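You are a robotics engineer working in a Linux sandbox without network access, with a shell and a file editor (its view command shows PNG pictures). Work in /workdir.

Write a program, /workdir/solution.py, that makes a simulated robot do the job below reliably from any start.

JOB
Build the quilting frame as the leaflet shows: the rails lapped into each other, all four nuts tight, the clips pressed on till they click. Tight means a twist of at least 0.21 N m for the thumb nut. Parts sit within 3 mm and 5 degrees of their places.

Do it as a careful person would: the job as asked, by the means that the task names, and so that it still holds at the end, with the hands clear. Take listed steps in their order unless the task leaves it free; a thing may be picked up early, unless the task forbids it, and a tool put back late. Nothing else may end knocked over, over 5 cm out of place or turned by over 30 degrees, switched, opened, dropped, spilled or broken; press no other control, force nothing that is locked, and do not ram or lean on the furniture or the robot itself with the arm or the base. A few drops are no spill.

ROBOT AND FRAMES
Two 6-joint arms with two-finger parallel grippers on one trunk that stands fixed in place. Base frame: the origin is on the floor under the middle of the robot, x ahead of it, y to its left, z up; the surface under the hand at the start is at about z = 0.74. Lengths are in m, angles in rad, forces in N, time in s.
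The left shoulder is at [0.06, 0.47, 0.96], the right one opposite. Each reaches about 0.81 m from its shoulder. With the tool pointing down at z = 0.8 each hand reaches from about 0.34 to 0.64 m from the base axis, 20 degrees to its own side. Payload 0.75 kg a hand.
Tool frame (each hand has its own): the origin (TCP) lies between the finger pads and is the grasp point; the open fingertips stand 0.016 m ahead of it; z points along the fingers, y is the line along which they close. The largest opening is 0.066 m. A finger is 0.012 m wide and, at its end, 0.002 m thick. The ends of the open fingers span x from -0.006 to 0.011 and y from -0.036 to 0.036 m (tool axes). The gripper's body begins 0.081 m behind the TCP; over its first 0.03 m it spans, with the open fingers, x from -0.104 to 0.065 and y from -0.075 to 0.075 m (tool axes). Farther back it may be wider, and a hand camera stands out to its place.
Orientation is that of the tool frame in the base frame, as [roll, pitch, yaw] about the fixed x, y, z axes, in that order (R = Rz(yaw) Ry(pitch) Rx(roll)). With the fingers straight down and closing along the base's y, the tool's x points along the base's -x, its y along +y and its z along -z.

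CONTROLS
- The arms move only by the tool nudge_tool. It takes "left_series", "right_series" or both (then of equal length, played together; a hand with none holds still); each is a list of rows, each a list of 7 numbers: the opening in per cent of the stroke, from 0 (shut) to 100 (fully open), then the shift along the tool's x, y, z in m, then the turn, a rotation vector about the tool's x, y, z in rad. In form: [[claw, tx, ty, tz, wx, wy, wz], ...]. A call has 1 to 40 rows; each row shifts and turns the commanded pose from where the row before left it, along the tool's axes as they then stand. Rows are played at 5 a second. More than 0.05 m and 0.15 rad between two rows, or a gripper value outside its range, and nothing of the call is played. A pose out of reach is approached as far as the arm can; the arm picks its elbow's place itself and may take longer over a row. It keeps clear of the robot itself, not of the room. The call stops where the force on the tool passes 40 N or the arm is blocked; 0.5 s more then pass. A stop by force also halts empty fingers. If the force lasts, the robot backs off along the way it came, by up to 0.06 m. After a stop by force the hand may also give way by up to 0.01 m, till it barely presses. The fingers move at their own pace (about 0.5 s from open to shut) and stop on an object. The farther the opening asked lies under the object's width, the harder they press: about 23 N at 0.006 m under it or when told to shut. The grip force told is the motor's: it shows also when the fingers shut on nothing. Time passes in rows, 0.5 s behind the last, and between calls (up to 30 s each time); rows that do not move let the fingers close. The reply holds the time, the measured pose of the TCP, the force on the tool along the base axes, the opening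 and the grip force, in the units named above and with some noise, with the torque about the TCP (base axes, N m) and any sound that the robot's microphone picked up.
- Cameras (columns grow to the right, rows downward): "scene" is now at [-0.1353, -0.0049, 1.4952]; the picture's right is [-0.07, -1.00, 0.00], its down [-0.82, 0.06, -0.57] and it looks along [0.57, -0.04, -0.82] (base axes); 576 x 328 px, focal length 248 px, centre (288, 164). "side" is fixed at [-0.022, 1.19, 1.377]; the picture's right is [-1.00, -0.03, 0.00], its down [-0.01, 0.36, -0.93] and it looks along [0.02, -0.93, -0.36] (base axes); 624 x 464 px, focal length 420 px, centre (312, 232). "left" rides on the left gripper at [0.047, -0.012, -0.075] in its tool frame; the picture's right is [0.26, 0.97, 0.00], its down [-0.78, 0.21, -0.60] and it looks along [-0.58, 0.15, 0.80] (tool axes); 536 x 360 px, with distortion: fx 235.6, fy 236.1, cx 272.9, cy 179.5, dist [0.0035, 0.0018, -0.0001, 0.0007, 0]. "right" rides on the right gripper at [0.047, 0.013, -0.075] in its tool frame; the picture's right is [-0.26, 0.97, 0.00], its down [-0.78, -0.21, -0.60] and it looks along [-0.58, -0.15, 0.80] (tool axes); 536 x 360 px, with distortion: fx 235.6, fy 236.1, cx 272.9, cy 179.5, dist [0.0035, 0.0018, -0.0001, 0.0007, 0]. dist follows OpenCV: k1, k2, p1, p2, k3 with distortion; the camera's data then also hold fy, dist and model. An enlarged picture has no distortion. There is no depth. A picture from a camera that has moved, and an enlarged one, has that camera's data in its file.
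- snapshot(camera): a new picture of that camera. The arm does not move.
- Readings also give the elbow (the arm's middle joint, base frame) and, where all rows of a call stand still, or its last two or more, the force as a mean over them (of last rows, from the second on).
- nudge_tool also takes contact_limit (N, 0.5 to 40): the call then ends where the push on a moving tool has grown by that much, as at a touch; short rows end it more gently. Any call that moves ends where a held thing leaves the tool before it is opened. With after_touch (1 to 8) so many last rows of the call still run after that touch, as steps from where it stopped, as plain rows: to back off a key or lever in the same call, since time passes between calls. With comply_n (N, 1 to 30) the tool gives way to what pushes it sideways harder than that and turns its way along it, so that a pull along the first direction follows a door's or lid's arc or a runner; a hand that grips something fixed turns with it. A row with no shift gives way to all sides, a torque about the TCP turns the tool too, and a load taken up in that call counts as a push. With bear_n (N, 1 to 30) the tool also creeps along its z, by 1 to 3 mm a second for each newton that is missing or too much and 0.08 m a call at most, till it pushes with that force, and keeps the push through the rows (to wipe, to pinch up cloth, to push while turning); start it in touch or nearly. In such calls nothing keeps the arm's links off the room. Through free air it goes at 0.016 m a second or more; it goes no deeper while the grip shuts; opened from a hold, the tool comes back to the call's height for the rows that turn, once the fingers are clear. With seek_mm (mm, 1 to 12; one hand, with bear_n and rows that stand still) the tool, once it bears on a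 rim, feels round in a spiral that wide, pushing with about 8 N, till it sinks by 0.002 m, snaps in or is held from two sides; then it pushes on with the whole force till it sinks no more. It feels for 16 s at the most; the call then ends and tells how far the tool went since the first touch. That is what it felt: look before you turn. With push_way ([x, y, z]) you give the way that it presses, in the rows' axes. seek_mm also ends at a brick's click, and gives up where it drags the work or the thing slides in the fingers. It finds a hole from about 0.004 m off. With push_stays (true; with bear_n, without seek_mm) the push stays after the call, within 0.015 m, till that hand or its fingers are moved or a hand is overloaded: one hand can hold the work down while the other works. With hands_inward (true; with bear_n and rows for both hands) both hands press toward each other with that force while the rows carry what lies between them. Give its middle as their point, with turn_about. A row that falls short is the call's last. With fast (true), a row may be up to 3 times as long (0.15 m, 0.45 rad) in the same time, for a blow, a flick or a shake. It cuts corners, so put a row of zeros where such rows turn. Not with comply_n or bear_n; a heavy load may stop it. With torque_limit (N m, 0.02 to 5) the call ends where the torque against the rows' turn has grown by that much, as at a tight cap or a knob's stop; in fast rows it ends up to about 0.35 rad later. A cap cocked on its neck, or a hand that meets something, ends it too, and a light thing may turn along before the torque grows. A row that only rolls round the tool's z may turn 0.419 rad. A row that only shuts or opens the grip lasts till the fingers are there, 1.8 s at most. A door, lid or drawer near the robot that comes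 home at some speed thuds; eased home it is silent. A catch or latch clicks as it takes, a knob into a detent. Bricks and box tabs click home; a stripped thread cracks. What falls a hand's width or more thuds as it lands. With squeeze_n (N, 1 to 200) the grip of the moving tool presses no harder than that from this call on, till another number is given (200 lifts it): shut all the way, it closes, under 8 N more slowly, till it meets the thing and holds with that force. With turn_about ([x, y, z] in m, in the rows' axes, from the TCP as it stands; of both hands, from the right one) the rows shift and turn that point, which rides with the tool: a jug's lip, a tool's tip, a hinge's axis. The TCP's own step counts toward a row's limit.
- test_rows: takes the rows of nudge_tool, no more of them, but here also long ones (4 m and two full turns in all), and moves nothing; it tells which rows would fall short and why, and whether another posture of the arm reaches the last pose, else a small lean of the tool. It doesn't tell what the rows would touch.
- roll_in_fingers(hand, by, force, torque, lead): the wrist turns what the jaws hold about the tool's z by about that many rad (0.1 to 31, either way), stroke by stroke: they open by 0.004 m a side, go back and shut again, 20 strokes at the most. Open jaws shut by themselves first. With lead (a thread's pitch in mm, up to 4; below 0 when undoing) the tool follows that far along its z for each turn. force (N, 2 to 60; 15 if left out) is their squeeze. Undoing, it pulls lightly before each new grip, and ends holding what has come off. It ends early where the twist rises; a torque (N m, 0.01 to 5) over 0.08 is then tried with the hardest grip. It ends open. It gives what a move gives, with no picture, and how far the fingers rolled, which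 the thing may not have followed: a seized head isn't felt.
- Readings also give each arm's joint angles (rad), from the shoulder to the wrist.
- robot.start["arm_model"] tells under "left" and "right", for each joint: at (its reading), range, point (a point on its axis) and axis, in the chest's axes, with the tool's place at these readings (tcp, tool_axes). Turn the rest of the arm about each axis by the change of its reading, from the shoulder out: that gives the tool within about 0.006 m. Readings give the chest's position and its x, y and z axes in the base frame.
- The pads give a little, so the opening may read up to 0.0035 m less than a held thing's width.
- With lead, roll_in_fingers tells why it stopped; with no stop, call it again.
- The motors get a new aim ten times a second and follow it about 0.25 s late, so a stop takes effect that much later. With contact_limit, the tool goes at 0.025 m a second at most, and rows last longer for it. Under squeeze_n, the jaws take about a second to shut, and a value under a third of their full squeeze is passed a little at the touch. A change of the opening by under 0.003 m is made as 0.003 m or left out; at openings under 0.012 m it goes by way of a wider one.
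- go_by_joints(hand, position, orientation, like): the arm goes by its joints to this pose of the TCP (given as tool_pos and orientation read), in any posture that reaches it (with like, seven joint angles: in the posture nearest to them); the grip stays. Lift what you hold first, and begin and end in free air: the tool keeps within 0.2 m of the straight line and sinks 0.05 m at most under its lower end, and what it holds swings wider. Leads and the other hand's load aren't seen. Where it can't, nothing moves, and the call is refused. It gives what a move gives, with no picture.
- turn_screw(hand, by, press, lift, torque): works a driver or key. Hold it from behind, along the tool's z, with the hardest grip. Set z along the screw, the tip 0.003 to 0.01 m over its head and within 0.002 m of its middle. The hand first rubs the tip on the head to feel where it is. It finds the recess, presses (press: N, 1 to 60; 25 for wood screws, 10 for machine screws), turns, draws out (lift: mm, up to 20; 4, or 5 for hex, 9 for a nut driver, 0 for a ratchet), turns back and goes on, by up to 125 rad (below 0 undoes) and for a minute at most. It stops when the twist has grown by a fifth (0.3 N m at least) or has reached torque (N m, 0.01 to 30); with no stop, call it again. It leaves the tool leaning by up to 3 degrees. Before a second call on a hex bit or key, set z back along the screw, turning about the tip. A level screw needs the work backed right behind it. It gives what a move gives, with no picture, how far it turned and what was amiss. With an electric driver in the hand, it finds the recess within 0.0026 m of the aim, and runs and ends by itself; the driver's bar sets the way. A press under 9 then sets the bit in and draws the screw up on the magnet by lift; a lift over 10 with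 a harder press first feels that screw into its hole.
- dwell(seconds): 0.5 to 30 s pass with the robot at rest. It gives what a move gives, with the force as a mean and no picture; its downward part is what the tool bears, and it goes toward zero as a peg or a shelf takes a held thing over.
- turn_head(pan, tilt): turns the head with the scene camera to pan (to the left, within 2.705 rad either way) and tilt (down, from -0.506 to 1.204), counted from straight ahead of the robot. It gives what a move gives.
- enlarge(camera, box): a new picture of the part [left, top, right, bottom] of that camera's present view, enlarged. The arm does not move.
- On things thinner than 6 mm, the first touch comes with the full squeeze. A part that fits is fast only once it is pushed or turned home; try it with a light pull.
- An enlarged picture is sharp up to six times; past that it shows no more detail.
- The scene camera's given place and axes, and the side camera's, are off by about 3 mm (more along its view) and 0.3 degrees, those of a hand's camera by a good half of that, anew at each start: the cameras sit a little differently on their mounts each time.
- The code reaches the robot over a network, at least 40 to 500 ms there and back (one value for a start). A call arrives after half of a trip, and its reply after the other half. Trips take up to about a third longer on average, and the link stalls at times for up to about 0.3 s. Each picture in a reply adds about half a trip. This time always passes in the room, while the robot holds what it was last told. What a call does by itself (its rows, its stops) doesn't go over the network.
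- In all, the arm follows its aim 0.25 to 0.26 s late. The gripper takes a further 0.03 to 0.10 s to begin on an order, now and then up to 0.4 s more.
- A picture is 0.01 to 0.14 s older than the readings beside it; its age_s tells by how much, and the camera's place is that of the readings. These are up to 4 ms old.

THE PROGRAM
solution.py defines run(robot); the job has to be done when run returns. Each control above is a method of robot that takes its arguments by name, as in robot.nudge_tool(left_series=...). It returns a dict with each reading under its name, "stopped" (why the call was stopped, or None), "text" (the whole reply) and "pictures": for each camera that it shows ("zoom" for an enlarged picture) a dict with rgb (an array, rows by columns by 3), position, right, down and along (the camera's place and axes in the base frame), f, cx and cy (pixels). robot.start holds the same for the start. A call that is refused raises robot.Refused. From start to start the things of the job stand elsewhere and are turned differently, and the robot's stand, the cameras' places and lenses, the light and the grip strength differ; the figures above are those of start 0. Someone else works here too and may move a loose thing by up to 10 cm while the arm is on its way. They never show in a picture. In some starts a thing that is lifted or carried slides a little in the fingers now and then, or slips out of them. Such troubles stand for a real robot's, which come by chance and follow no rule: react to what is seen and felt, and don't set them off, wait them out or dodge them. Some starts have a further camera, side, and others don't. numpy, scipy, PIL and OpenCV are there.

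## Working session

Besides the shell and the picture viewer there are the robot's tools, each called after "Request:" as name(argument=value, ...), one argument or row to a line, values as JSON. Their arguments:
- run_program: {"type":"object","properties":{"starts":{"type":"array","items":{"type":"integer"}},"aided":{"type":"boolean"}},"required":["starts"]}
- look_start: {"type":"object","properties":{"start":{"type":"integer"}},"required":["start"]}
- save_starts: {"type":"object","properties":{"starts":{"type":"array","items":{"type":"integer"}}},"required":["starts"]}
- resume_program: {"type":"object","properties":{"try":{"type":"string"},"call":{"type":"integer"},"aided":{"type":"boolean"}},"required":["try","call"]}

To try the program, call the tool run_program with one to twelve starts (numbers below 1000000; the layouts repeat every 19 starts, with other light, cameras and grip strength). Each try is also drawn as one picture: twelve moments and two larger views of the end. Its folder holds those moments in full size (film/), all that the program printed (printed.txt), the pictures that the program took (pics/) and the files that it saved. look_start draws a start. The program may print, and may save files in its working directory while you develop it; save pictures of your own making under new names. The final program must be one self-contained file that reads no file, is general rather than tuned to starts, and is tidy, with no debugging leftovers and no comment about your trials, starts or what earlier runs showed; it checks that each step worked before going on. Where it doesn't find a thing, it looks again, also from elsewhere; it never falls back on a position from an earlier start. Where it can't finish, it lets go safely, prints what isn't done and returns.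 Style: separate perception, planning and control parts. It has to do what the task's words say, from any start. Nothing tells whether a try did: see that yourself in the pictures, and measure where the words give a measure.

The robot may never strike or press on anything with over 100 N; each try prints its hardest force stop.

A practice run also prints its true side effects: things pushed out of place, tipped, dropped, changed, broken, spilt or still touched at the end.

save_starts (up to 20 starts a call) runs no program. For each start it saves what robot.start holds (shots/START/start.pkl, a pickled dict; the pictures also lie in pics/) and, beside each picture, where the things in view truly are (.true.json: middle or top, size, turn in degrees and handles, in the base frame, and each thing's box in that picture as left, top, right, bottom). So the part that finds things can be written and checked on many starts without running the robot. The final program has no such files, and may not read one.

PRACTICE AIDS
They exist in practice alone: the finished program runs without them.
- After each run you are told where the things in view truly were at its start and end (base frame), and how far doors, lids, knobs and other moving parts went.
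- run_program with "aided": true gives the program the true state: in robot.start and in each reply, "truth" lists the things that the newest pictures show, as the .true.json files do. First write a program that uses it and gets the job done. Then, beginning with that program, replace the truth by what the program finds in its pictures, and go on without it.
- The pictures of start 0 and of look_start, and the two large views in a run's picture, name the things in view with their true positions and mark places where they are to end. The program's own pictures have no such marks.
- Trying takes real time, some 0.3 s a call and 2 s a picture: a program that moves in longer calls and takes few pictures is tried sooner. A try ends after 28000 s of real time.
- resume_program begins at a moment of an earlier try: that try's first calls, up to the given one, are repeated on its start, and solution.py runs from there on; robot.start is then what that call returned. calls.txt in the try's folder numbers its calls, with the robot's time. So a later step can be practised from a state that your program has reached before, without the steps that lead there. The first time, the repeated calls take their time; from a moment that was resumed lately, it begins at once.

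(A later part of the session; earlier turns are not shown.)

```bash
cd /workdir; cat src/70_build.py
```

```text
class Builder:
    """Does the job, step by step, and checks each step."""

    PADS = Z * 0.01
    PITCH = 1.25 * MM
    TWIST, LEAST_TWIST = 0.34, 0.27     # N m: what is aimed at, and what will do where the fingers slip first

    def __init__(self, robot):
        self.scene = Scene()
        self.base, self.cameras = self.scene.base, Cameras(robot, self.scene.belief)
        self.arms = {hand: Arm(robot, hand) for hand in self.cameras.hands.values()}
        self.planner = Planner(self.scene, list(self.arms))
        self.steps, self.arm, self.held = leaflet(), None, None
        self.troubles = (Trouble, robot.Refused)

    # ---- Moving about

    def use(self, hand):
        """Makes a hand the working one; the other waits aside."""
        if self.arm is not self.arms[hand]:
            self.park()
            self.arm = self.arms[hand]
            self.arm.restart()

    def park(self):
        if self.arm:
            self.travel(self.planner.lookout(self.arm.hand))
            self.arm = None

    def travel(self, T):
        arm = self.arm
        if not self.held:
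            arm.opening = Arm.STROKE
        self.expect(arm.follow(self.planner.path(arm.hand, arm.aim, arm.hand.posture(T), self.held)))

    def move(self, T, step=0.02):
        self.expect(self.arm.line(T, step))

    def expect(self, arrived):
        if self.held and self.arm.hand.width < 0.004:
            raise Trouble(f"the {self.held.kind.name} has left the fingers")
        if not arrived:
            raise Trouble("the arm was stopped: " + self.arm.reply["stopped"])

    # ---- Looking

    def watch(self, view, *bodies):
        shares = self.scene.track(view, bodies)
        for body in bodies:
            if shares.get(body, 1) < 0.4:
                raise Trouble(f"the {body.kind.name} isn't seen where it should be")

    def look(self, *bodies):
        self.watch(self.cameras.whole(self.arm.hand), *bodies)

    def side_views(self, points):
        """Close-ups of a place from the head and from idle hands."""
        idle = [hand for hand, arm in self.arms.items() if arm is not self.arm]
        return [self.cameras.close_up(owner, points, 0.06) for owner in [self.cameras.head, *idle]]

    def survey(self):
        self.park()
        self.scene.survey(self.cameras.overview())

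    def look_round(self, hand, targets):
        """Looks at places with a hand's camera, which shows both the things there and the arm's errors."""
        self.use(hand)
        for k, target in enumerate(targets):
            vantages = self.planner.vantages(hand, target, 0.31)
            for T in np.roll(vantages, -k, 0)[:3]:
                self.travel(T)
                view, before = self.cameras.whole(hand), self.scene.belief.save()
                if np.median([0, *self.scene.fit(view).values()]) > 0.6:
                    self.scene.search([view])
                    break
                self.scene.belief.restore(before)

    def get_bearings(self):
        for hand in self.arms:
            self.use(hand)
        self.cameras.aim_head((0.45, -0.03, TABLE))
        self.survey()
        if not self.base.known:
            raise Trouble("the base isn't seen")
        for hand in self.arms:
            tray = min((tray.pose()[:3, 3] for tray in self.scene.trays), key=lambda p: size(p - hand.kinematics.shoulder))
            self.look_round(hand, [tray + share * (self.base.middle() - tray) for share in (0.5, 0, 0, 1)])

    # ---- Taking and leaving

    def approach(self, body, hold):
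        """Brings the open fingers round a body, looking again at each stage."""
        arm = self.arm
        self.travel(body.pose() @ hold @ pose(-Z * Planner.APPROACH))
        self.look(body)
        for gap, arm.opening in ((0.055, Arm.STROKE), (0.03, max(GRIPS[body.kind].opening, 0.034))):
            self.move(body.pose() @ hold @ pose(-Z * gap))
            self.look(body)
        T = body.pose() @ hold
        arm.settle(T @ pose(-Z * 0.025), self.PADS, 0.0012, 4)
        self.move(T @ pose(-Z * MM), 0.006)
        if size(apply(arm.hand.pose(), self.PADS) - apply(T, self.PADS)) > 0.006 or arm.settle(T, self.PADS, MM, 3) > 0.003:
            self.planner.failures.append(T)
            raise Trouble(f"the fingers don't get round the {body.kind.name}")

    def close_on(self, body, squeeze=200):
        if abs(self.arm.grip(0, squeeze_n=squeeze) + MM - GRIPS[body.kind].width) > 0.004:
            self.planner.failures.append(self.arm.hand.pose())
            raise Trouble(f"the fingers didn't close on the {body.kind.name}")

    def take(self, body, hold):
        hand = self.arm.hand
        self.approach(body, hold)
        self.close_on(body)
        local = inverse(hand.pose()) @ body.pose()
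        local = turned(local, swing((local @ hold)[:3, 1], Y), self.PADS)
        local = shifted(local, -Y * apply(local @ hold, self.PADS)[1])
        body.put(hand.pose() @ local, doubt([1, 0.5, 1], [1.5, 2, 1]), hand)
        self.held = body

    def pick(self, body, hold):
        self.take(body, hold)
        self.move(shifted(self.arm.hand.pose(), Z * 0.035), 0.007)
        self.look(body)

    def let_go(self, parent=None):
        """Opens the hand and draws it back."""
        arm, body, self.held = self.arm, self.held, None
        if body:
            body.put(body.pose(), doubt([1, 1, 2], 2 * min(1, 0.1 / body.kind.extent[0])), parent)
        arm.grip(min(Arm.STROKE, max(arm.opening, arm.hand.width + 0.014)))
        self.move(arm.hand.pose() @ pose(-Z * 0.045), 0.012)

    def set_down(self, places, fees=0):
        body = self.held
        place = self.planner.placing(self.arm.hand, body, places, 0.04, fees)
        self.travel(shifted(place, Z * 0.025) @ inverse(body.local()))
        self.look_at_load()
        self.move(shifted(place, Z * 0.008) @ inverse(body.local()), 0.008)
        self.arm.settle(shifted(place, Z * 0.006) @ inverse(body.local()), self.PADS, 0.0012, 4)
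        self.move(place @ inverse(body.local()), 0.002)
        self.let_go()
        self.look(body)

    def look_at_load(self, *more):
        """A load may have slid in the fingers on its way."""
        self.held.loosen(doubt([0.8, 0, 0.8], [0, 1.5, 0]))
        self.look(self.held, *more)

    # ---- Bringing the base within reach

    def draw_base_near(self, goal):
        """Slides the base by two studs, one in each hand."""
        holds = dict(zip(self.arms.values(), self.planner.stud_holds(goal)))
        self.park()
        try:
            for self.arm, hold in holds.items():
                self.approach(self.base, hold)
                self.close_on(self.base)
                self.base.loosen(self.base.freedom() / 4)
            start = self.base.pose()
            way = difference(goal, start)
            places = [moved(start, share * way) for share in np.linspace(0, 1 + 0.003 / max(0.05, size(way[:3])), 30)[1:]]
            grips = {arm: inverse(start) @ arm.hand.pose() for arm in holds}
            play({arm: arm.rows(arm.leading([arm.hand.posture(T @ grips[arm]) for T in places])) for arm in holds})
            (a, b), (c, d) = zip(*[(apply(start @ grips[arm], self.PADS), apply(arm.hand.pose(), self.PADS)) for arm in holds])
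            end = turned(start, Z * wrap(heading(d - c) - heading(b - a)), (a + b) / 2)
            self.base.slide(shifted(end, (c + d - a - b) / 2 * [1, 1, 0]))
        finally:
            for self.arm in holds:
                self.let_go()
                self.park()

    # ---- Mounting

    def fetch(self, seat):
        """Gets a part into a hand that can put it on a seat, changing hand or grip on the way if need be."""
        candidates = sorted(self.scene.loose(seat.kind), key=lambda body: self.planner.route(body, seat, True)[0])
        for body in candidates:
            for _ in range(4):
                cost, hand, hold, station = self.planner.route(body, seat)
                if cost == np.inf:
                    break
                self.use(hand)
                self.pick(body, hold)
                if station is None:
                    return
                self.set_down(station)
        raise Trouble(f"no {seat.kind.name} can be brought to its place")

    def over(self, place, rise):
        """The tool's pose that holds the load above a place on the base."""
        return shifted(self.base.pose() @ place, Z * rise) @ inverse(self.held.local())

    def offsets(self, body, place):
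        """How far the bores or ends of a body are from where they belong."""
        return apply(body.pose(), body.kind.marks) - apply(self.base.pose() @ place, body.kind.marks)

    def mount(self, seat):
        arm, body = self.arm, self.held
        place = inverse(self.base.pose()) @ self.planner.placing(arm.hand, body, self.base.pose() @ seat.place, seat.entry + 0.015)
        tops = apply(self.base.pose() @ place, body.kind.marks) + Z * seat.entry
        sight = (self.over(place, 0) @ arm.hand.mount)[:3, 2]
        beyond = unit(sight * [1, 1, 0]) * 0.05 * max(0, -sight[2] - 0.4) * body.kind.round
        self.travel(shifted(self.over(place, seat.entry + 0.022), beyond))
        self.look_at_load(self.base)
        self.watch(self.cameras.close_up(arm.hand, [*tops, body.middle()], 0.025))
        hold = inverse(body.local())
        for _ in range(3):
            self.lower(seat, place)
            self.let_go(self.base)
            if self.inspect(body, seat, place) < seat.rise + 0.002:
                seat.body, seat.place = body, place
                return
            self.take(body, hold)
        raise Trouble(f"the {body.kind.name} doesn't go down")

    def inspect(self, body, seat, place):
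        """Tells how far the highest corner of a body that was let go stands above its place."""
        self.base.loosen(self.base.freedom() / 3)
        views = [self.cameras.whole(self.arm.hand), *self.side_views(apply(self.base.pose() @ place, body.kind.corners))]
        if not self.scene.find_on_base(body, place, [seat.rise, *seat.gates], views):
            body.lose()
            raise Trouble(f"the {body.kind.name} isn't seen at its place")
        rises = apply(body.local(), body.kind.corners)[:, 2] - apply(place, body.kind.corners)[:, 2]
        return rises.mean() if body.kind.round else rises.max()

    def lower(self, seat, place):
        for gate in seat.gates:
            self.pass_gate(place, gate, gate == seat.entry)
        tips = apply(inverse(self.held.local()), hand_cloud(0.024)[0][:4])
        self.move(self.over(place, max(seat.rise, -tips[:, 2].min())), 0.004)
        self.offsets(self.held, place)
        if seat.kind is SHORT_RAIL:
            self.arm.press(self.over(place, 0), 9)
        if seat.kind is CLIP:
            seat.done = self.arm.press(self.over(place, 0), 30)
        self.offsets(self.held, place)

    def pass_gate(self, place, gate, aim):
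        """Lowers the load past a height at which it may catch; if it does, lifts it a little and aims anew."""
        arm, body = self.arm, self.held

        def caught():
            return self.offsets(body, place)[:, 2].max() > gate - 0.0015

        for attempt in range(8):
            if not caught():
                return
            short = -arm.hand.pose()[:3, 2] * [MM, MM, 0]   # a leaning hand slides forward when it meets something
            if aim or attempt:
                self.move(shifted(self.over(place, gate + 0.005), short), 0.008)
                self.look_at_load()
                self.scene.fit_all(self.side_views(apply(body.pose(), body.kind.marks)))
                arm.settle(shifted(self.over(place, gate + 0.002), short), apply(body.local(), body.kind.marks), 0.0005)
            self.move(shifted(self.over(place, gate - 0.004), short), 0.002)
            if attempt and body.kind.round and caught():
                arm.seek()
            self.base.loosen(self.base.freedom() / 5)
        if caught():
            raise Trouble(f"the {body.kind.name} doesn't go on")

    # ---- Tightening

    def tighten(self, seat):
        """Runs a nut down stroke by stroke with a light grip, then twists it tight with a hard one."""
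        nut = seat.body
        nut.put(self.base.pose() @ pose([*seat.place[:2, 3], nut.local()[2, 3]]), doubt([0.3, 0.3, 0.6], 0.1), self.base)
        hand, arc = self.planner.stroke(nut)
        self.use(hand)
        self.approach(nut, arc[0])
        down, twists = False, []
        for count in range(8 + 480 // len(arc)):
            if down:
                twists.append(self.twist(nut, arc))
                if twists[-1] > self.TWIST or min(twists[-2:]) > self.LEAST_TWIST and len(twists) > 1:
                    self.let_go()
                    return
            else:
                self.close_on(nut, 14)
                down = not self.arm.follow([hand.posture(shifted(nut.pose() @ T, -Z * MM)) for T in arc[1:]], torque_limit=0.12)
            reached = np.argmax(np.sum((nut.pose() @ arc)[:, :3, 1] * hand.pose()[:3, 1], axis=1))
            self.arm.grip(GRIPS[NUT].opening)
            self.expect(self.arm.follow([hand.posture(nut.pose() @ T) for T in arc[reached::-1]]))
            nut.anchor[2, 3] -= min(self.PITCH * reached / 48, max(0, nut.local()[2, 3] - seat.place[2, 3]))
            nut.loosen(doubt([0, 0, 0.3 + 0.7 * down], 0))
            self.base.loosen(self.base.freedom() / 4)
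            self.look(self.base)
            if down or count % 4 == 3:
                self.scene.fit_all(self.side_views(nut.middle()))
                down = down and nut.local()[2, 3] < seat.place[2, 3] + 0.002
            self.arm.settle(nut.pose() @ arc[0], self.PADS, MM, 3)
        raise Trouble("the nut doesn't get tight")

    def twist(self, nut, arc):
        """Turns a nut on in small steps till it is tight; gives the greatest twist beyond the arm's own friction."""
        arm, twists, greatest = self.arm, [0], 0
        poses = [turned(nut.pose() @ arc[0], -Z * angle * DEG, nut.middle()) for angle in np.arange(3, min(7.5 * (len(arc) - 1), 70), 3)]
        self.move(poses[0])
        idle = arm.twist(nut.middle())
        self.close_on(nut)
        for T in poses[1:]:
            self.move(T)
            twists.append(arm.twist(nut.middle()) - idle)
            greatest = max(greatest, np.mean(twists[-2:]))
            if greatest > self.TWIST:
                break
        return greatest

    # ---- The whole job

    def withdraw(self):
        """Takes the working hand straight out of whatever it is among, with its load if it still has it."""
        arm = self.arm
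        arm.restart()
        if self.held and arm.grip(0) < 0.004:
            self.held.lose()
            self.held = None
        if self.held:
            rise = Planner.CLEAR_HEIGHT - 0.015 - self.held.kind.bounds(self.held.pose())[0][2]
            self.move(shifted(arm.hand.pose(), Z * max(0, rise)), 0.005)
        elif arm.hand.pose()[2, 3] < Planner.CLEAR_HEIGHT + 0.01:
            self.let_go()

    def recover(self):
        """Gets the hands clear and empty, and takes stock."""
        if self.arm:
            self.withdraw()
        self.survey()
        if self.held:
            self.use(self.held.parent)
            self.look_at_load()
            self.set_down(*self.planner.stations(self.held))

    def hunt(self, kind):
        """Looks for a missing part with the hands' cameras, first where it was last."""
        lost = [body for body in self.scene.parts if body.kind is kind and not body.known]
        targets = np.array([(x, y, TABLE) for x in (0.32, 0.5) for y in np.arange(-0.54, 0.55, 0.18)])
        targets = [self.base.middle(), *targets[self.scene.on_table(targets, 0)]]
        for target in sorted(targets, key=lambda p: size(p - lost[0].middle())):
            self.look_round(min(self.arms, key=lambda hand: size(hand.kinematics.shoulder - target)), [target])
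            if self.scene.loose(kind):
                return
        raise Trouble(f"a {kind.name} isn't found")

    def persist(self, action, *arguments):
        """Carries out an action, taking stock and beginning it anew after each trouble."""
        for attempt in itertools.count():
            try:
                if attempt:
                    self.recover()
                return action(*arguments)
            except self.troubles:
                if attempt == 7:
                    raise

    def bring_base_near(self, first_heading):
        for _ in range(3):
            goal = self.planner.work_place(first_heading)
            if goal is None:
                return
            self.draw_base_near(goal)
            self.survey()

    def fill(self, seat):
        if not self.base.known:
            raise Trouble("the base isn't seen")
        if not seat.body:
            if not self.scene.loose(seat.kind):
                self.hunt(seat.kind)
            self.fetch(seat)
            self.mount(seat)
        if seat.kind is NUT:
            self.tighten(seat)
        elif seat.kind is not CLIP:
            seat.body.put(self.base.pose() @ seat.place, doubt([0.6, 0.6, 0.3], 0) + seat.body.swings(seat.place, 0.4), self.base)
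        seat.done = True

    def build(self):
        if self.scene.easel is None:
            self.persist(self.get_bearings)
            self.persist(self.bring_base_near, heading(self.base.pose()[:3, 0]))
        for step in self.steps:
            for seat in sorted([seat for seat in step if not seat.done], key=self.planner.ease):
                self.persist(self.fill, seat)
        self.park()


def run(robot):
    Builder(robot).build()
```

```bash
cd /workdir; cat src/60_arm.py
```

```text
# ======================================================================================
# Control
# ======================================================================================

class Arm:
    """Moves one hand, making up for the sag and the friction of its joints."""

    STROKE = 0.066

    def __init__(self, robot, hand):
        self.robot, self.hand, self.name, self.kinematics = robot, hand, hand.name, hand.kinematics
        self.aim, self.lead, self.trim = hand.q, np.zeros(6), np.zeros(6)
        self.command, self.opening, self.reply = self.kinematics.forward(hand.q), self.STROKE, robot.start

    def read(self, reply):
        self.reply = reply
        self.hand.read(reply)

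    def lag(self, q):
        """By how much the command has to lead a posture, given which way each joint moved last."""
        weight = 0.03 * size((self.kinematics.forward(q)[:3, 3] - self.kinematics.shoulder)[:2])
        friction = np.array([0.0025, min(weight, 0.017), 0.006, 0.002, 0.002, 0.002])
        return np.array([0, 0.002 - weight, -0.013, 0, 0, 0]) + self.lead * friction + self.trim

    def restart(self):
        """Gives the robot an absolute pose, so that the commanded one is known again."""
        q, self.trim = self.hand.q, np.zeros(6)
        self.aim, self.command = q, self.kinematics.forward(q + self.lag(q))
        self.hand.read(self.robot.go_by_joints(
            hand=self.name, position=self.command[:3, 3].tolist(), like=list(self.reply[self.name + "_joint angles"]),
            orientation=Rotation.from_matrix(self.command[:3, :3]).as_euler("xyz").tolist()))

    def rows(self, poses):
        """The rows that command these poses."""
        rows = []
        for T in poses:
            step, start = difference(T, self.command), self.command
            count = 1 + int(max(size(step[:3]) / 0.048, size(step[3:]) / 0.145))
            for k in range(count):
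                between = moved(start, step * (k + 1) / count)
                rows.append([100 * self.opening / self.STROKE, *difference(inverse(self.command) @ between, pose()).tolist()])
                self.command = between
        return rows

    def leading(self, postures):
        """The poses to command for the arm to pass through these postures."""
        poses = []
        for q in postures:
            lead, self.lead = self.lead, np.clip(self.lead + (q - self.aim) / 0.001, -1, 1)
            if not poses and np.abs(self.lead - lead)[1:3].max() > 1:
                poses.append(self.kinematics.forward(self.aim + self.lag(self.aim)))
            poses.append(self.kinematics.forward(q + self.lag(q)))
            self.aim = q
        return poses

    def straight(self, T, step):
        """The postures on the straight way to a true pose."""
        start = self.kinematics.forward(self.aim)
        way = difference(self.kinematics.forward(self.hand.posture(T)), start)
        count = 1 + int(max(size(way[:3]) / step, size(way[3:]) / 0.12))
        return [self.kinematics.solve(moved(start, way * (k + 1) / count)) for k in range(count)]

    def follow(self, postures, **options):
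        if self.kinematics.slack(np.array(postures)).min() < min(-0.09, self.kinematics.slack(self.aim) - 0.05):
            raise Trouble("the way leads past a joint's end")
        return play({self: self.rows(self.leading(postures))}, **options)

    def line(self, T, step=0.02, **options):
        return self.follow(self.straight(T, step), **options)

    def settle(self, T, points, tolerance, tries=8):
        """Brings points of the tool to where they lie with the tool at T; gives the greatest miss."""
        goal = self.hand.posture(T)
        for k in range(tries + 1):
            miss = np.linalg.norm((apply(T, points) - apply(self.hand.pose(), points)) * [1, 1, 0.5], axis=-1).max()
            if k == tries or miss < tolerance * (1 + 0.1 * k):
                return miss
            self.trim = np.clip(self.trim + 0.5 * (self.aim - self.hand.q), -0.025, 0.025)
            self.aim = self.hand.q
            self.follow([goal])

    def seek(self):
        """Feels round for the way down."""
        if play({self: self.rows([self.command] * 2)}, bear_n=6, seek_mm=6, push_way=(-self.hand.pose()[2, :3]).tolist()):
            self.restart()

    def press(self, T, force):
        """Presses down ever harder, keeping the tool over a pose, up to a force or a click; tells whether it clicked."""
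        for _ in range(25):
            if self.heard("click") or self.reply[self.name + "_force"][2] > force:
                break
            step = 0.6 * difference(T, self.hand.pose())
            if step[2] > 0.004 or not play({self: self.rows([moved(self.command, np.array([*step[:2], -0.002, *step[3:]]))])}):
                break
        return self.heard("click")

    def heard(self, sound):
        return any(sound in line for line in self.reply["text"].lower().splitlines() if "sound" in line)

    def twist(self, point):
        """The torque on the tool about the upright through a point."""
        force, torque = (np.array(self.reply[self.name + reading]) for reading in ("_force", "_torque"))
        return (torque + np.cross(self.hand.pose()[:3, 3] - point, force))[2]

    def grip(self, opening, **options):
        self.opening = opening
        play({self: self.rows([self.command] * 2)}, **options)
        return self.hand.width


def play(series, **options):
    """Plays the rows of one arm or both; tells whether all were played."""
    length = max(map(len, series.values()))
    series = {arm: [[rows[0][0], 0, 0, 0, 0, 0, 0]] * (length - len(rows)) + rows for arm, rows in series.items()}
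    for k in range(0, length, 40):
        reply = first(list(series)).robot.nudge_tool(
            **{arm.name + "_series": rows[k:k + 40] for arm, rows in series.items()}, **options)
        for arm in series:
            arm.read(reply)
        if reply["stopped"]:
            for arm in series:
                arm.restart()
            return False
    return True
```

```bash
cd /workdir; cat src/00_head.py src/10_kin.py src/20_shapes.py
```

```text
"""Builds the quilting frame: legs, long rails, short rails, washers, thumb nuts, clips."""
import itertools

import cv2
import numpy as np
from scipy import ndimage
from scipy.spatial.transform import Rotation

MM = 0.001
DEG = np.pi / 180
X, Y, Z = np.eye(3)


class Trouble(Exception):
    """A step didn't turn out as planned."""


# ======================================================================================
# Geometry
# ======================================================================================

def first(items):
    return items[0]


def unit(v):
    return v / np.maximum(np.linalg.norm(v, axis=-1, keepdims=True), 1e-12)


def size(v):
    return float(np.linalg.norm(v))


def wrap(angle, period=2 * np.pi):
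    return (angle + period / 2) % period - period / 2


def rotation(vector):
    return cv2.Rodrigues(np.asarray(vector, float))[0]


def rotation_vector(matrix):
    v = np.array([matrix[2, 1] - matrix[1, 2], matrix[0, 2] - matrix[2, 0], matrix[1, 0] - matrix[0, 1]]) / 2
    sine, cosine = size(v), (np.trace(matrix) - 1) / 2
    if cosine < -0.9:
        return Rotation.from_matrix(matrix).as_rotvec()
    return v * np.arctan2(sine, cosine) / max(sine, 1e-12)


def pose(position=(0, 0, 0), axes=np.eye(3)):
    T = np.eye(4)
    T[:3, :3], T[:3, 3] = axes, position
    return T


def inverse(T):
    return pose(-T[:3, :3].T @ T[:3, 3], T[:3, :3].T)


def apply(T, points):
    return np.asarray(points) @ T[:3, :3].T + T[:3, 3]


def shifted(T, offset):
    return pose(T[:3, 3] + offset, T[:3, :3])


def turned(T, vector, about=None):
    """T turned by a rotation vector about a point, by default its own origin."""
    about = T[:3, 3] if about is None else about
    R = rotation(vector)
    return pose(about + R @ (T[:3, 3] - about), R @ T[:3, :3])


def difference(A, B):
    """The shift and the rotation vector that lead from pose B to pose A."""
    return np.concatenate([A[:3, 3] - B[:3, 3], rotation_vector(A[:3, :3] @ B[:3, :3].T)])


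def moved(T, step):
    return pose(T[:3, 3] + step[:3], rotation(step[3:]) @ T[:3, :3])


def heading(v):
    return np.arctan2(v[1], v[0])


def swing(a, b):
    """The shortest rotation vector that takes direction a to direction b."""
    axis = np.cross(a, b)
    return unit(axis) * np.arctan2(size(axis), a @ b)


def box_corners(low, high):
    return np.array(list(itertools.product(*zip(low, high))))


def twists(point, axes=np.eye(3)):
    """Twists, taken at the origin, of shifts along the axes and of turns about them through the point."""
    J = np.zeros((6, 6))
    J[:3, :3], J[3:, 3:] = axes, axes
    J[:3, 3:] = np.cross(point, axes.T).T
    return J


class Kinematics:
    """One arm as its motors know it. Joint angles are counted as on the right arm."""

    def __init__(self, model, chest):
        used = [0, 1, 3, 4, 5, 6]
        points = np.array(model["point"])[used] + chest
        self.shoulder, elbow, wrist = points[1], points[2], points[4]
        self.upper, self.fore = size(elbow - self.shoulder), size(wrist - elbow)
        self.hand = size(np.array(model["tcp"]) + chest - wrist)
        outward = unit((wrist - self.shoulder) * [1, 1, 0])
        self.lean = np.arctan2((elbow - self.shoulder) @ outward, (elbow - self.shoulder)[2]) - model["at"][1]
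        self.low, self.high = np.array(model["range"])[used].T

    def chain(self, q):
        """The tool's pose, and for each joint a point on it and the axes of the link that it turns."""
        axes, R = [], np.eye(3)
        for axis, angle in zip((Z, Y, Y, Z, Y, Z), q + np.array([0, self.lean, -self.lean, 0, 0, 0])):
            R = R @ rotation(axis * angle)
            axes.append(R)
        elbow = self.shoulder + self.upper * axes[1][:, 2]
        wrist = elbow + self.fore * axes[2][:, 2]
        return pose(wrist + self.hand * R[:, 2], R), np.array([self.shoulder] * 2 + [elbow] + [wrist] * 3), axes

    def forward(self, q):
        return self.chain(q)[0]

    def solve(self, T):
        """Joint angles for a pose or a stack of poses; out of reach the elbow comes out straight."""
        R = T[..., :3, :3]
        wrist = T[..., :3, 3] - self.hand * R[..., 2] - self.shoulder
        span = np.linalg.norm(wrist, axis=-1)
        turn = np.arctan2(wrist[..., 1], wrist[..., 0])
        bend = np.arccos(np.clip((span ** 2 - self.upper ** 2 - self.fore ** 2) / (2 * self.upper * self.fore), -1, 1))
        upper = np.arccos(wrist[..., 2] / span) - np.arctan2(self.fore * np.sin(bend),
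                                                            self.upper + self.fore * np.cos(bend))
        c, s, ct, st = np.cos(upper + bend), np.sin(upper + bend), np.cos(turn), np.sin(turn)
        forearm = np.stack([np.stack(row, -1) for row in ((c * ct, c * st, -s), (-st, ct, 0 * c), (s * ct, s * st, c))], -2)
        W = forearm @ R
        return np.stack([turn, upper - self.lean, bend + self.lean, np.arctan2(W[..., 1, 2], W[..., 0, 2]),
                         np.arccos(np.clip(W[..., 2, 2], -1, 1)), np.arctan2(W[..., 2, 1], -W[..., 2, 0])], -1)

    def slack(self, q):
        """How far, in rad, a posture keeps from the joints' ends, a straight elbow and a straight wrist."""
        low, high = self.low + 0.1, self.high - 0.1
        low[2], low[4] = self.lean + 0.25, 0.2
        return np.minimum(q - low, high - q).min(axis=-1)


# ======================================================================================
# The kit: shapes of its parts, each with its origin in the middle of its underside
# ======================================================================================

# A tone lists the ways in which a surface's log colour may stand out from what lies beside it.
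DARK = [[-.33, -.33, -.33]]
ORANGE = [[1, 0, -1]]
TEAL = [[-1, 1, 0]]
BRASS = [[-0.4, 1.5, -1.1], [0.3, 0.4, -1]]
WHITE = [[.33, .33, .33], [-1, 0, 1]]
WOOD = [[1, 0, -1], [.3, .3, .3], [-.15, -.15, -.15]]
STEEL = [[-1, 0, 1], [.15, .15, .15], [-.15, -.15, -.15]]


def rounded(eye, points, tangents, outward, bevel):
    """Outline points of a solid whose edges are rounded, with their tangents and outward normals."""
    normals = unit(np.cross(tangents, points - eye))
    normals *= np.sign(np.sum(normals * outward, axis=1))[:, None]
    return points + bevel * normals, tangents, normals


def spread(length, spacing):
    count = max(1, int(length / spacing))
    return (np.arange(count) + 0.5) / count * length


class Cylinder:
    """An upright cylinder; its measures are given in mm."""

    def __init__(self, radius, bottom, top, tone, bevel=0.5, at=(0, 0)):
        self.radius, self.bottom, self.top, self.bevel = np.array([radius, bottom, top, bevel]) * MM
        self.at, self.tone = np.array([*at, 0]) * MM, tone
        self.low, self.high = self.at + np.array([[-radius, -radius, bottom], [radius, radius, top]]) * MM

    def outline(self, eye, spacing):
        radius, bottom, top = self.radius - self.bevel, self.bottom + self.bevel, self.top - self.bevel
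        facing = heading(eye - self.at)
        half = np.arccos(min(1, radius / max(size((eye - self.at)[:2]), 1e-9)))
        angles = facing + spread(2 * np.pi, min(0.4, spacing / self.radius))
        near = np.abs(wrap(angles - facing)) < half
        upper = near != (eye[2] > top)
        radial = np.stack([np.cos(angles), np.sin(angles), 0 * angles], 1)
        heights, tangents = np.where(upper, top, bottom), np.cross(Z, radial)
        outward = radial + np.where(upper, 1, -1)[:, None] * Z
        if half > 0:
            along = bottom + spread(top - bottom, spacing)
            for angle in (facing - half, facing + half):
                side = np.tile([np.cos(angle), np.sin(angle), 0], (len(along), 1))
                radial, outward = np.vstack([radial, side]), np.vstack([outward, side])
                heights, tangents = np.append(heights, along), np.vstack([tangents, 0 * side + Z])
        return rounded(eye, self.at + radius * radial + heights[:, None] * Z, tangents, outward, self.bevel)

    def crossing(self, eye, rays):
        """Where each ray from the eye enters, in ray lengths; infinite for a miss."""
        start = (eye - self.at)[:2]
        a, b = np.sum(rays[:, :2] ** 2, axis=1) + 1e-12, rays[:, :2] @ start
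        square = b * b - a * (start @ start - self.radius ** 2)
        root = np.sqrt(np.maximum(square, 0))
        ends = (np.array([self.bottom, self.top]) - eye[2]) / (rays[:, 2:] + 1e-12)
        enter, leave = np.maximum((-b - root) / a, ends.min(1)), np.minimum((root - b) / a, ends.max(1))
        return np.where((square > 0) & (enter < leave) & (enter > 0), enter, np.inf)

    def distance(self, points):
        beside = np.linalg.norm(points[..., :2] - self.at[:2], axis=-1) - self.radius
        beyond = np.maximum(self.bottom - points[..., 2], points[..., 2] - self.top)
        return np.hypot(np.maximum(beside, 0), np.maximum(beyond, 0)) + np.minimum(np.maximum(beside, beyond), 0)


class Block:
    """A box between two corners; its measures are given in mm."""

    def __init__(self, xs, ys, zs, tone, bevel=0.5):
        self.low, self.high = np.sort([xs, ys, zs]).T * MM
        self.bevel, self.tone = bevel * MM, tone

    def outline(self, eye, spacing):
        corners = np.array([self.low + self.bevel, self.high - self.bevel])
        seen = np.array([eye < corners[0], eye > corners[1]])
        edges = [np.zeros((0, 3, 3))]
        for k, a, b in itertools.product(range(3), (0, 1), (0, 1)):
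            i, j = (k + 1) % 3, (k + 2) % 3
            if seen[a, i] != seen[b, j]:
                along = corners[0, k] + spread(corners[1, k] - corners[0, k], spacing)
                edge = np.zeros((len(along), 3, 3))
                edge[:, 0, i], edge[:, 0, j], edge[:, 0, k] = corners[a, i], corners[b, j], along
                edge[:, 1, k], edge[:, 2, i], edge[:, 2, j] = 1, 2 * a - 1, 2 * b - 1
                edges.append(edge)
        return rounded(eye, *np.concatenate(edges).transpose(1, 0, 2), self.bevel)

    def crossing(self, eye, rays):
        a, b = [(corner - eye) / (rays + 1e-12) for corner in (self.low + self.bevel / 3, self.high - self.bevel / 3)]
        enter, leave = np.minimum(a, b).max(1), np.maximum(a, b).min(1)
        return np.where((enter < leave) & (enter > 0), enter, np.inf)

    def distance(self, points):
        beyond = np.maximum(self.low - points, points - self.high)
        return np.linalg.norm(np.maximum(beyond, 0), axis=-1) + np.minimum(beyond.max(axis=-1), 0)


class Bore:
    """The mouth of an upright hole, facing up or down; its measures are given in mm."""

    def __init__(self, radius, height, facing=1, at=(0, 0), tone=DARK):
        self.radius, self.at, self.facing, self.tone = radius * MM, np.array([*at, height]) * MM, facing, tone

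    def outline(self, eye, spacing):
        angles = spread(2 * np.pi, min(0.5, spacing / self.radius))
        if unit(eye - self.at)[2] * self.facing < 0.2:
            angles = angles[:0]
        radial = np.stack([np.cos(angles), np.sin(angles), 0 * angles], 1)
        return rounded(eye, self.at + self.radius * radial, np.cross(Z, radial), radial, 0)


class Kind:
    """A sort of thing. Its first rest is the right way up; the others are ways in which it may have fallen."""

    def __init__(self, name, materials, hull, solids=(), bores=(), rests=(), reversible=False):
        self.name, self.materials, self.hull = name, materials, hull
        self.solids, self.bores = list(solids) or [hull], list(bores)
        self.round = isinstance(hull, Cylinder)
        self.extent = np.array([2 * hull.radius] * 2 + [hull.top]) if self.round else hull.high - hull.low
        self.height = self.extent[2]
        self.middle = Z * self.height / 2
        self.marks = np.array([bore.at for bore in bores if bore.facing < 0] or [0 * X] * self.round
                              or [X * self.extent[0] / 2, -X * self.extent[0] / 2])
        self.corners = box_corners(np.min([s.low for s in self.solids], 0), np.max([s.high for s in self.solids], 0))
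        self.rests = [rotation(np.multiply(turn, DEG)) for turn in [(0, 0, 0), *rests]]
        spins = [rotation(Z * angle * DEG) for angle in range(0, 360, 10 if self.round else 180)]
        spins += [R @ rotation(Y * np.pi) for R in spins if reversible]
        self.symmetries = np.array([pose(self.middle - R @ self.middle, R) for R in spins])

    def bounds(self, T):
        corners = apply(T, self.corners)
        return corners.min(axis=0), corners.max(axis=0)

    def resting(self, point, yaw, rest=np.eye(3)):
        """The pose of the thing lying in a rest with its middle over a point of a level surface."""
        return pose(point + Z * (np.abs(rest[2]) @ self.extent) / 2, rotation(Z * yaw) @ rest) @ pose(-self.middle)

    def cloud(self, spacing=0.01):
        """Points on a grid that fills the thing's hull."""
        grid = np.meshgrid(*[np.linspace(-e / 2, e / 2, 2 + int(e / spacing)) for e in self.extent])
        points = np.stack(grid, -1).reshape(-1, 3)
        if self.round:
            points[:, :2] /= np.maximum(1, np.linalg.norm(points[:, :2], axis=1, keepdims=True) / self.hull.radius)
        return points + self.middle


def slab(length, width, height, tone=WOOD, bevel=0.5):
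    return Block((-length / 2, length / 2), (-width / 2, width / 2), (0, height), tone, bevel)


def rail_kind(name, hole, lap):
    solids, bores = [slab(2 * hole - 25, 24, 16, bevel=1)], []
    for s in (-1, 1):
        solids += [Block((s * (hole - 12.5), s * (hole + 12.5)), (-12, 12), lap, WOOD, 1),
                   Block((s * (hole + 12.5), s * (hole + 24)), (-12, 12), (0, 16), WOOD, 1)]
        bores += [Bore(5, lap[1], 1, (s * hole, 0)), Bore(5, lap[0], -1, (s * hole, 0))]
    return Kind(name, {"wood": 1, "plate": 0.8, "brass": 0.6, "tray": 0.4}, slab(2 * hole + 48, 24, 16), solids, bores,
                [UPSIDE_DOWN, ON_LEFT, ON_RIGHT])


UPSIDE_DOWN, ON_LEFT, ON_RIGHT, ON_FRONT, ON_BACK = (0, 180, 0), (-90, 0, 0), (90, 0, 0), (0, 90, 0), (0, -90, 0)
CORNERS = [(110, 75), (-110, 75), (-110, -75), (110, -75)]
BASE = Kind("base", {"plate": 1, "wood": 0.7}, slab(270, 200, 20, ORANGE, 3),
            [Block((-135, 135), (-100, 100), (2, 20), ORANGE, 3.5)] + [Cylinder(4, 20, 114, STEEL, 1.6, at) for at in CORNERS])
LEG = Kind("leg", {"white": 1, "black": 0.6}, Cylinder(12, 0, 60, WHITE, 1), [], [Bore(4.6, 60), Bore(4.6, 0, -1)],
           [ON_FRONT], True)
LONG_RAIL = rail_kind("long rail", 110, (0, 8))
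SHORT_RAIL = rail_kind("short rail", 75, (8, 16))
WASHER = Kind("washer", {"black": 1}, Cylinder(12, 0, 5, DARK, 1), reversible=True)
NUT = Kind("thumb nut", {"brass": 1}, Cylinder(13.7, 0, 16, BRASS), [Cylinder(13.6, 5, 16, BRASS, 1.2), Cylinder(8.3, 0, 5, BRASS, 0.3)],
           [Bore(4.2, 16), Bore(4.2, 0, -1)], [UPSIDE_DOWN, ON_FRONT, ON_BACK])
CLIP = Kind("clip", {"teal": 1}, slab(40, 30.6, 17), [Block((-20, 20), (-15.3, 15.3), (14, 17), TEAL)]
            + [Block((-20, 20), (s * 12.3, s * 15.3), (0, 15), TEAL) for s in (-1, 1)],
            [], [UPSIDE_DOWN, ON_LEFT, ON_RIGHT, ON_FRONT, ON_BACK])
TRAY = slab(300, 230, 8)
PARTS_TRAY = Kind("parts tray", {"tray": 1, "white": 0.5, "teal": 0.4, "brass": 0.4}, TRAY,
                  [TRAY] + [Cylinder(4, 8, 24, WOOD, at=(x, y)) for x in (-37.5, 112.5) for y in (-81, -27, 27, 81)])
RAIL_TRAY = Kind("rail tray", {"felt": 1, "wood": 0.2}, slab(286, 206, 8), [slab(300, 220, 8)])
PLATFORM = Kind("platform", None, slab(200, 1400, 100))
EASEL = Kind("easel", None, slab(200, 450, 400))
KIT = {LONG_RAIL: 2, SHORT_RAIL: 2, LEG: 4, CLIP: 4, NUT: 4, WASHER: 4}

TABLE = 0.74
STUDS = np.array([(x, y, 114) for x, y in CORNERS]) * MM
```

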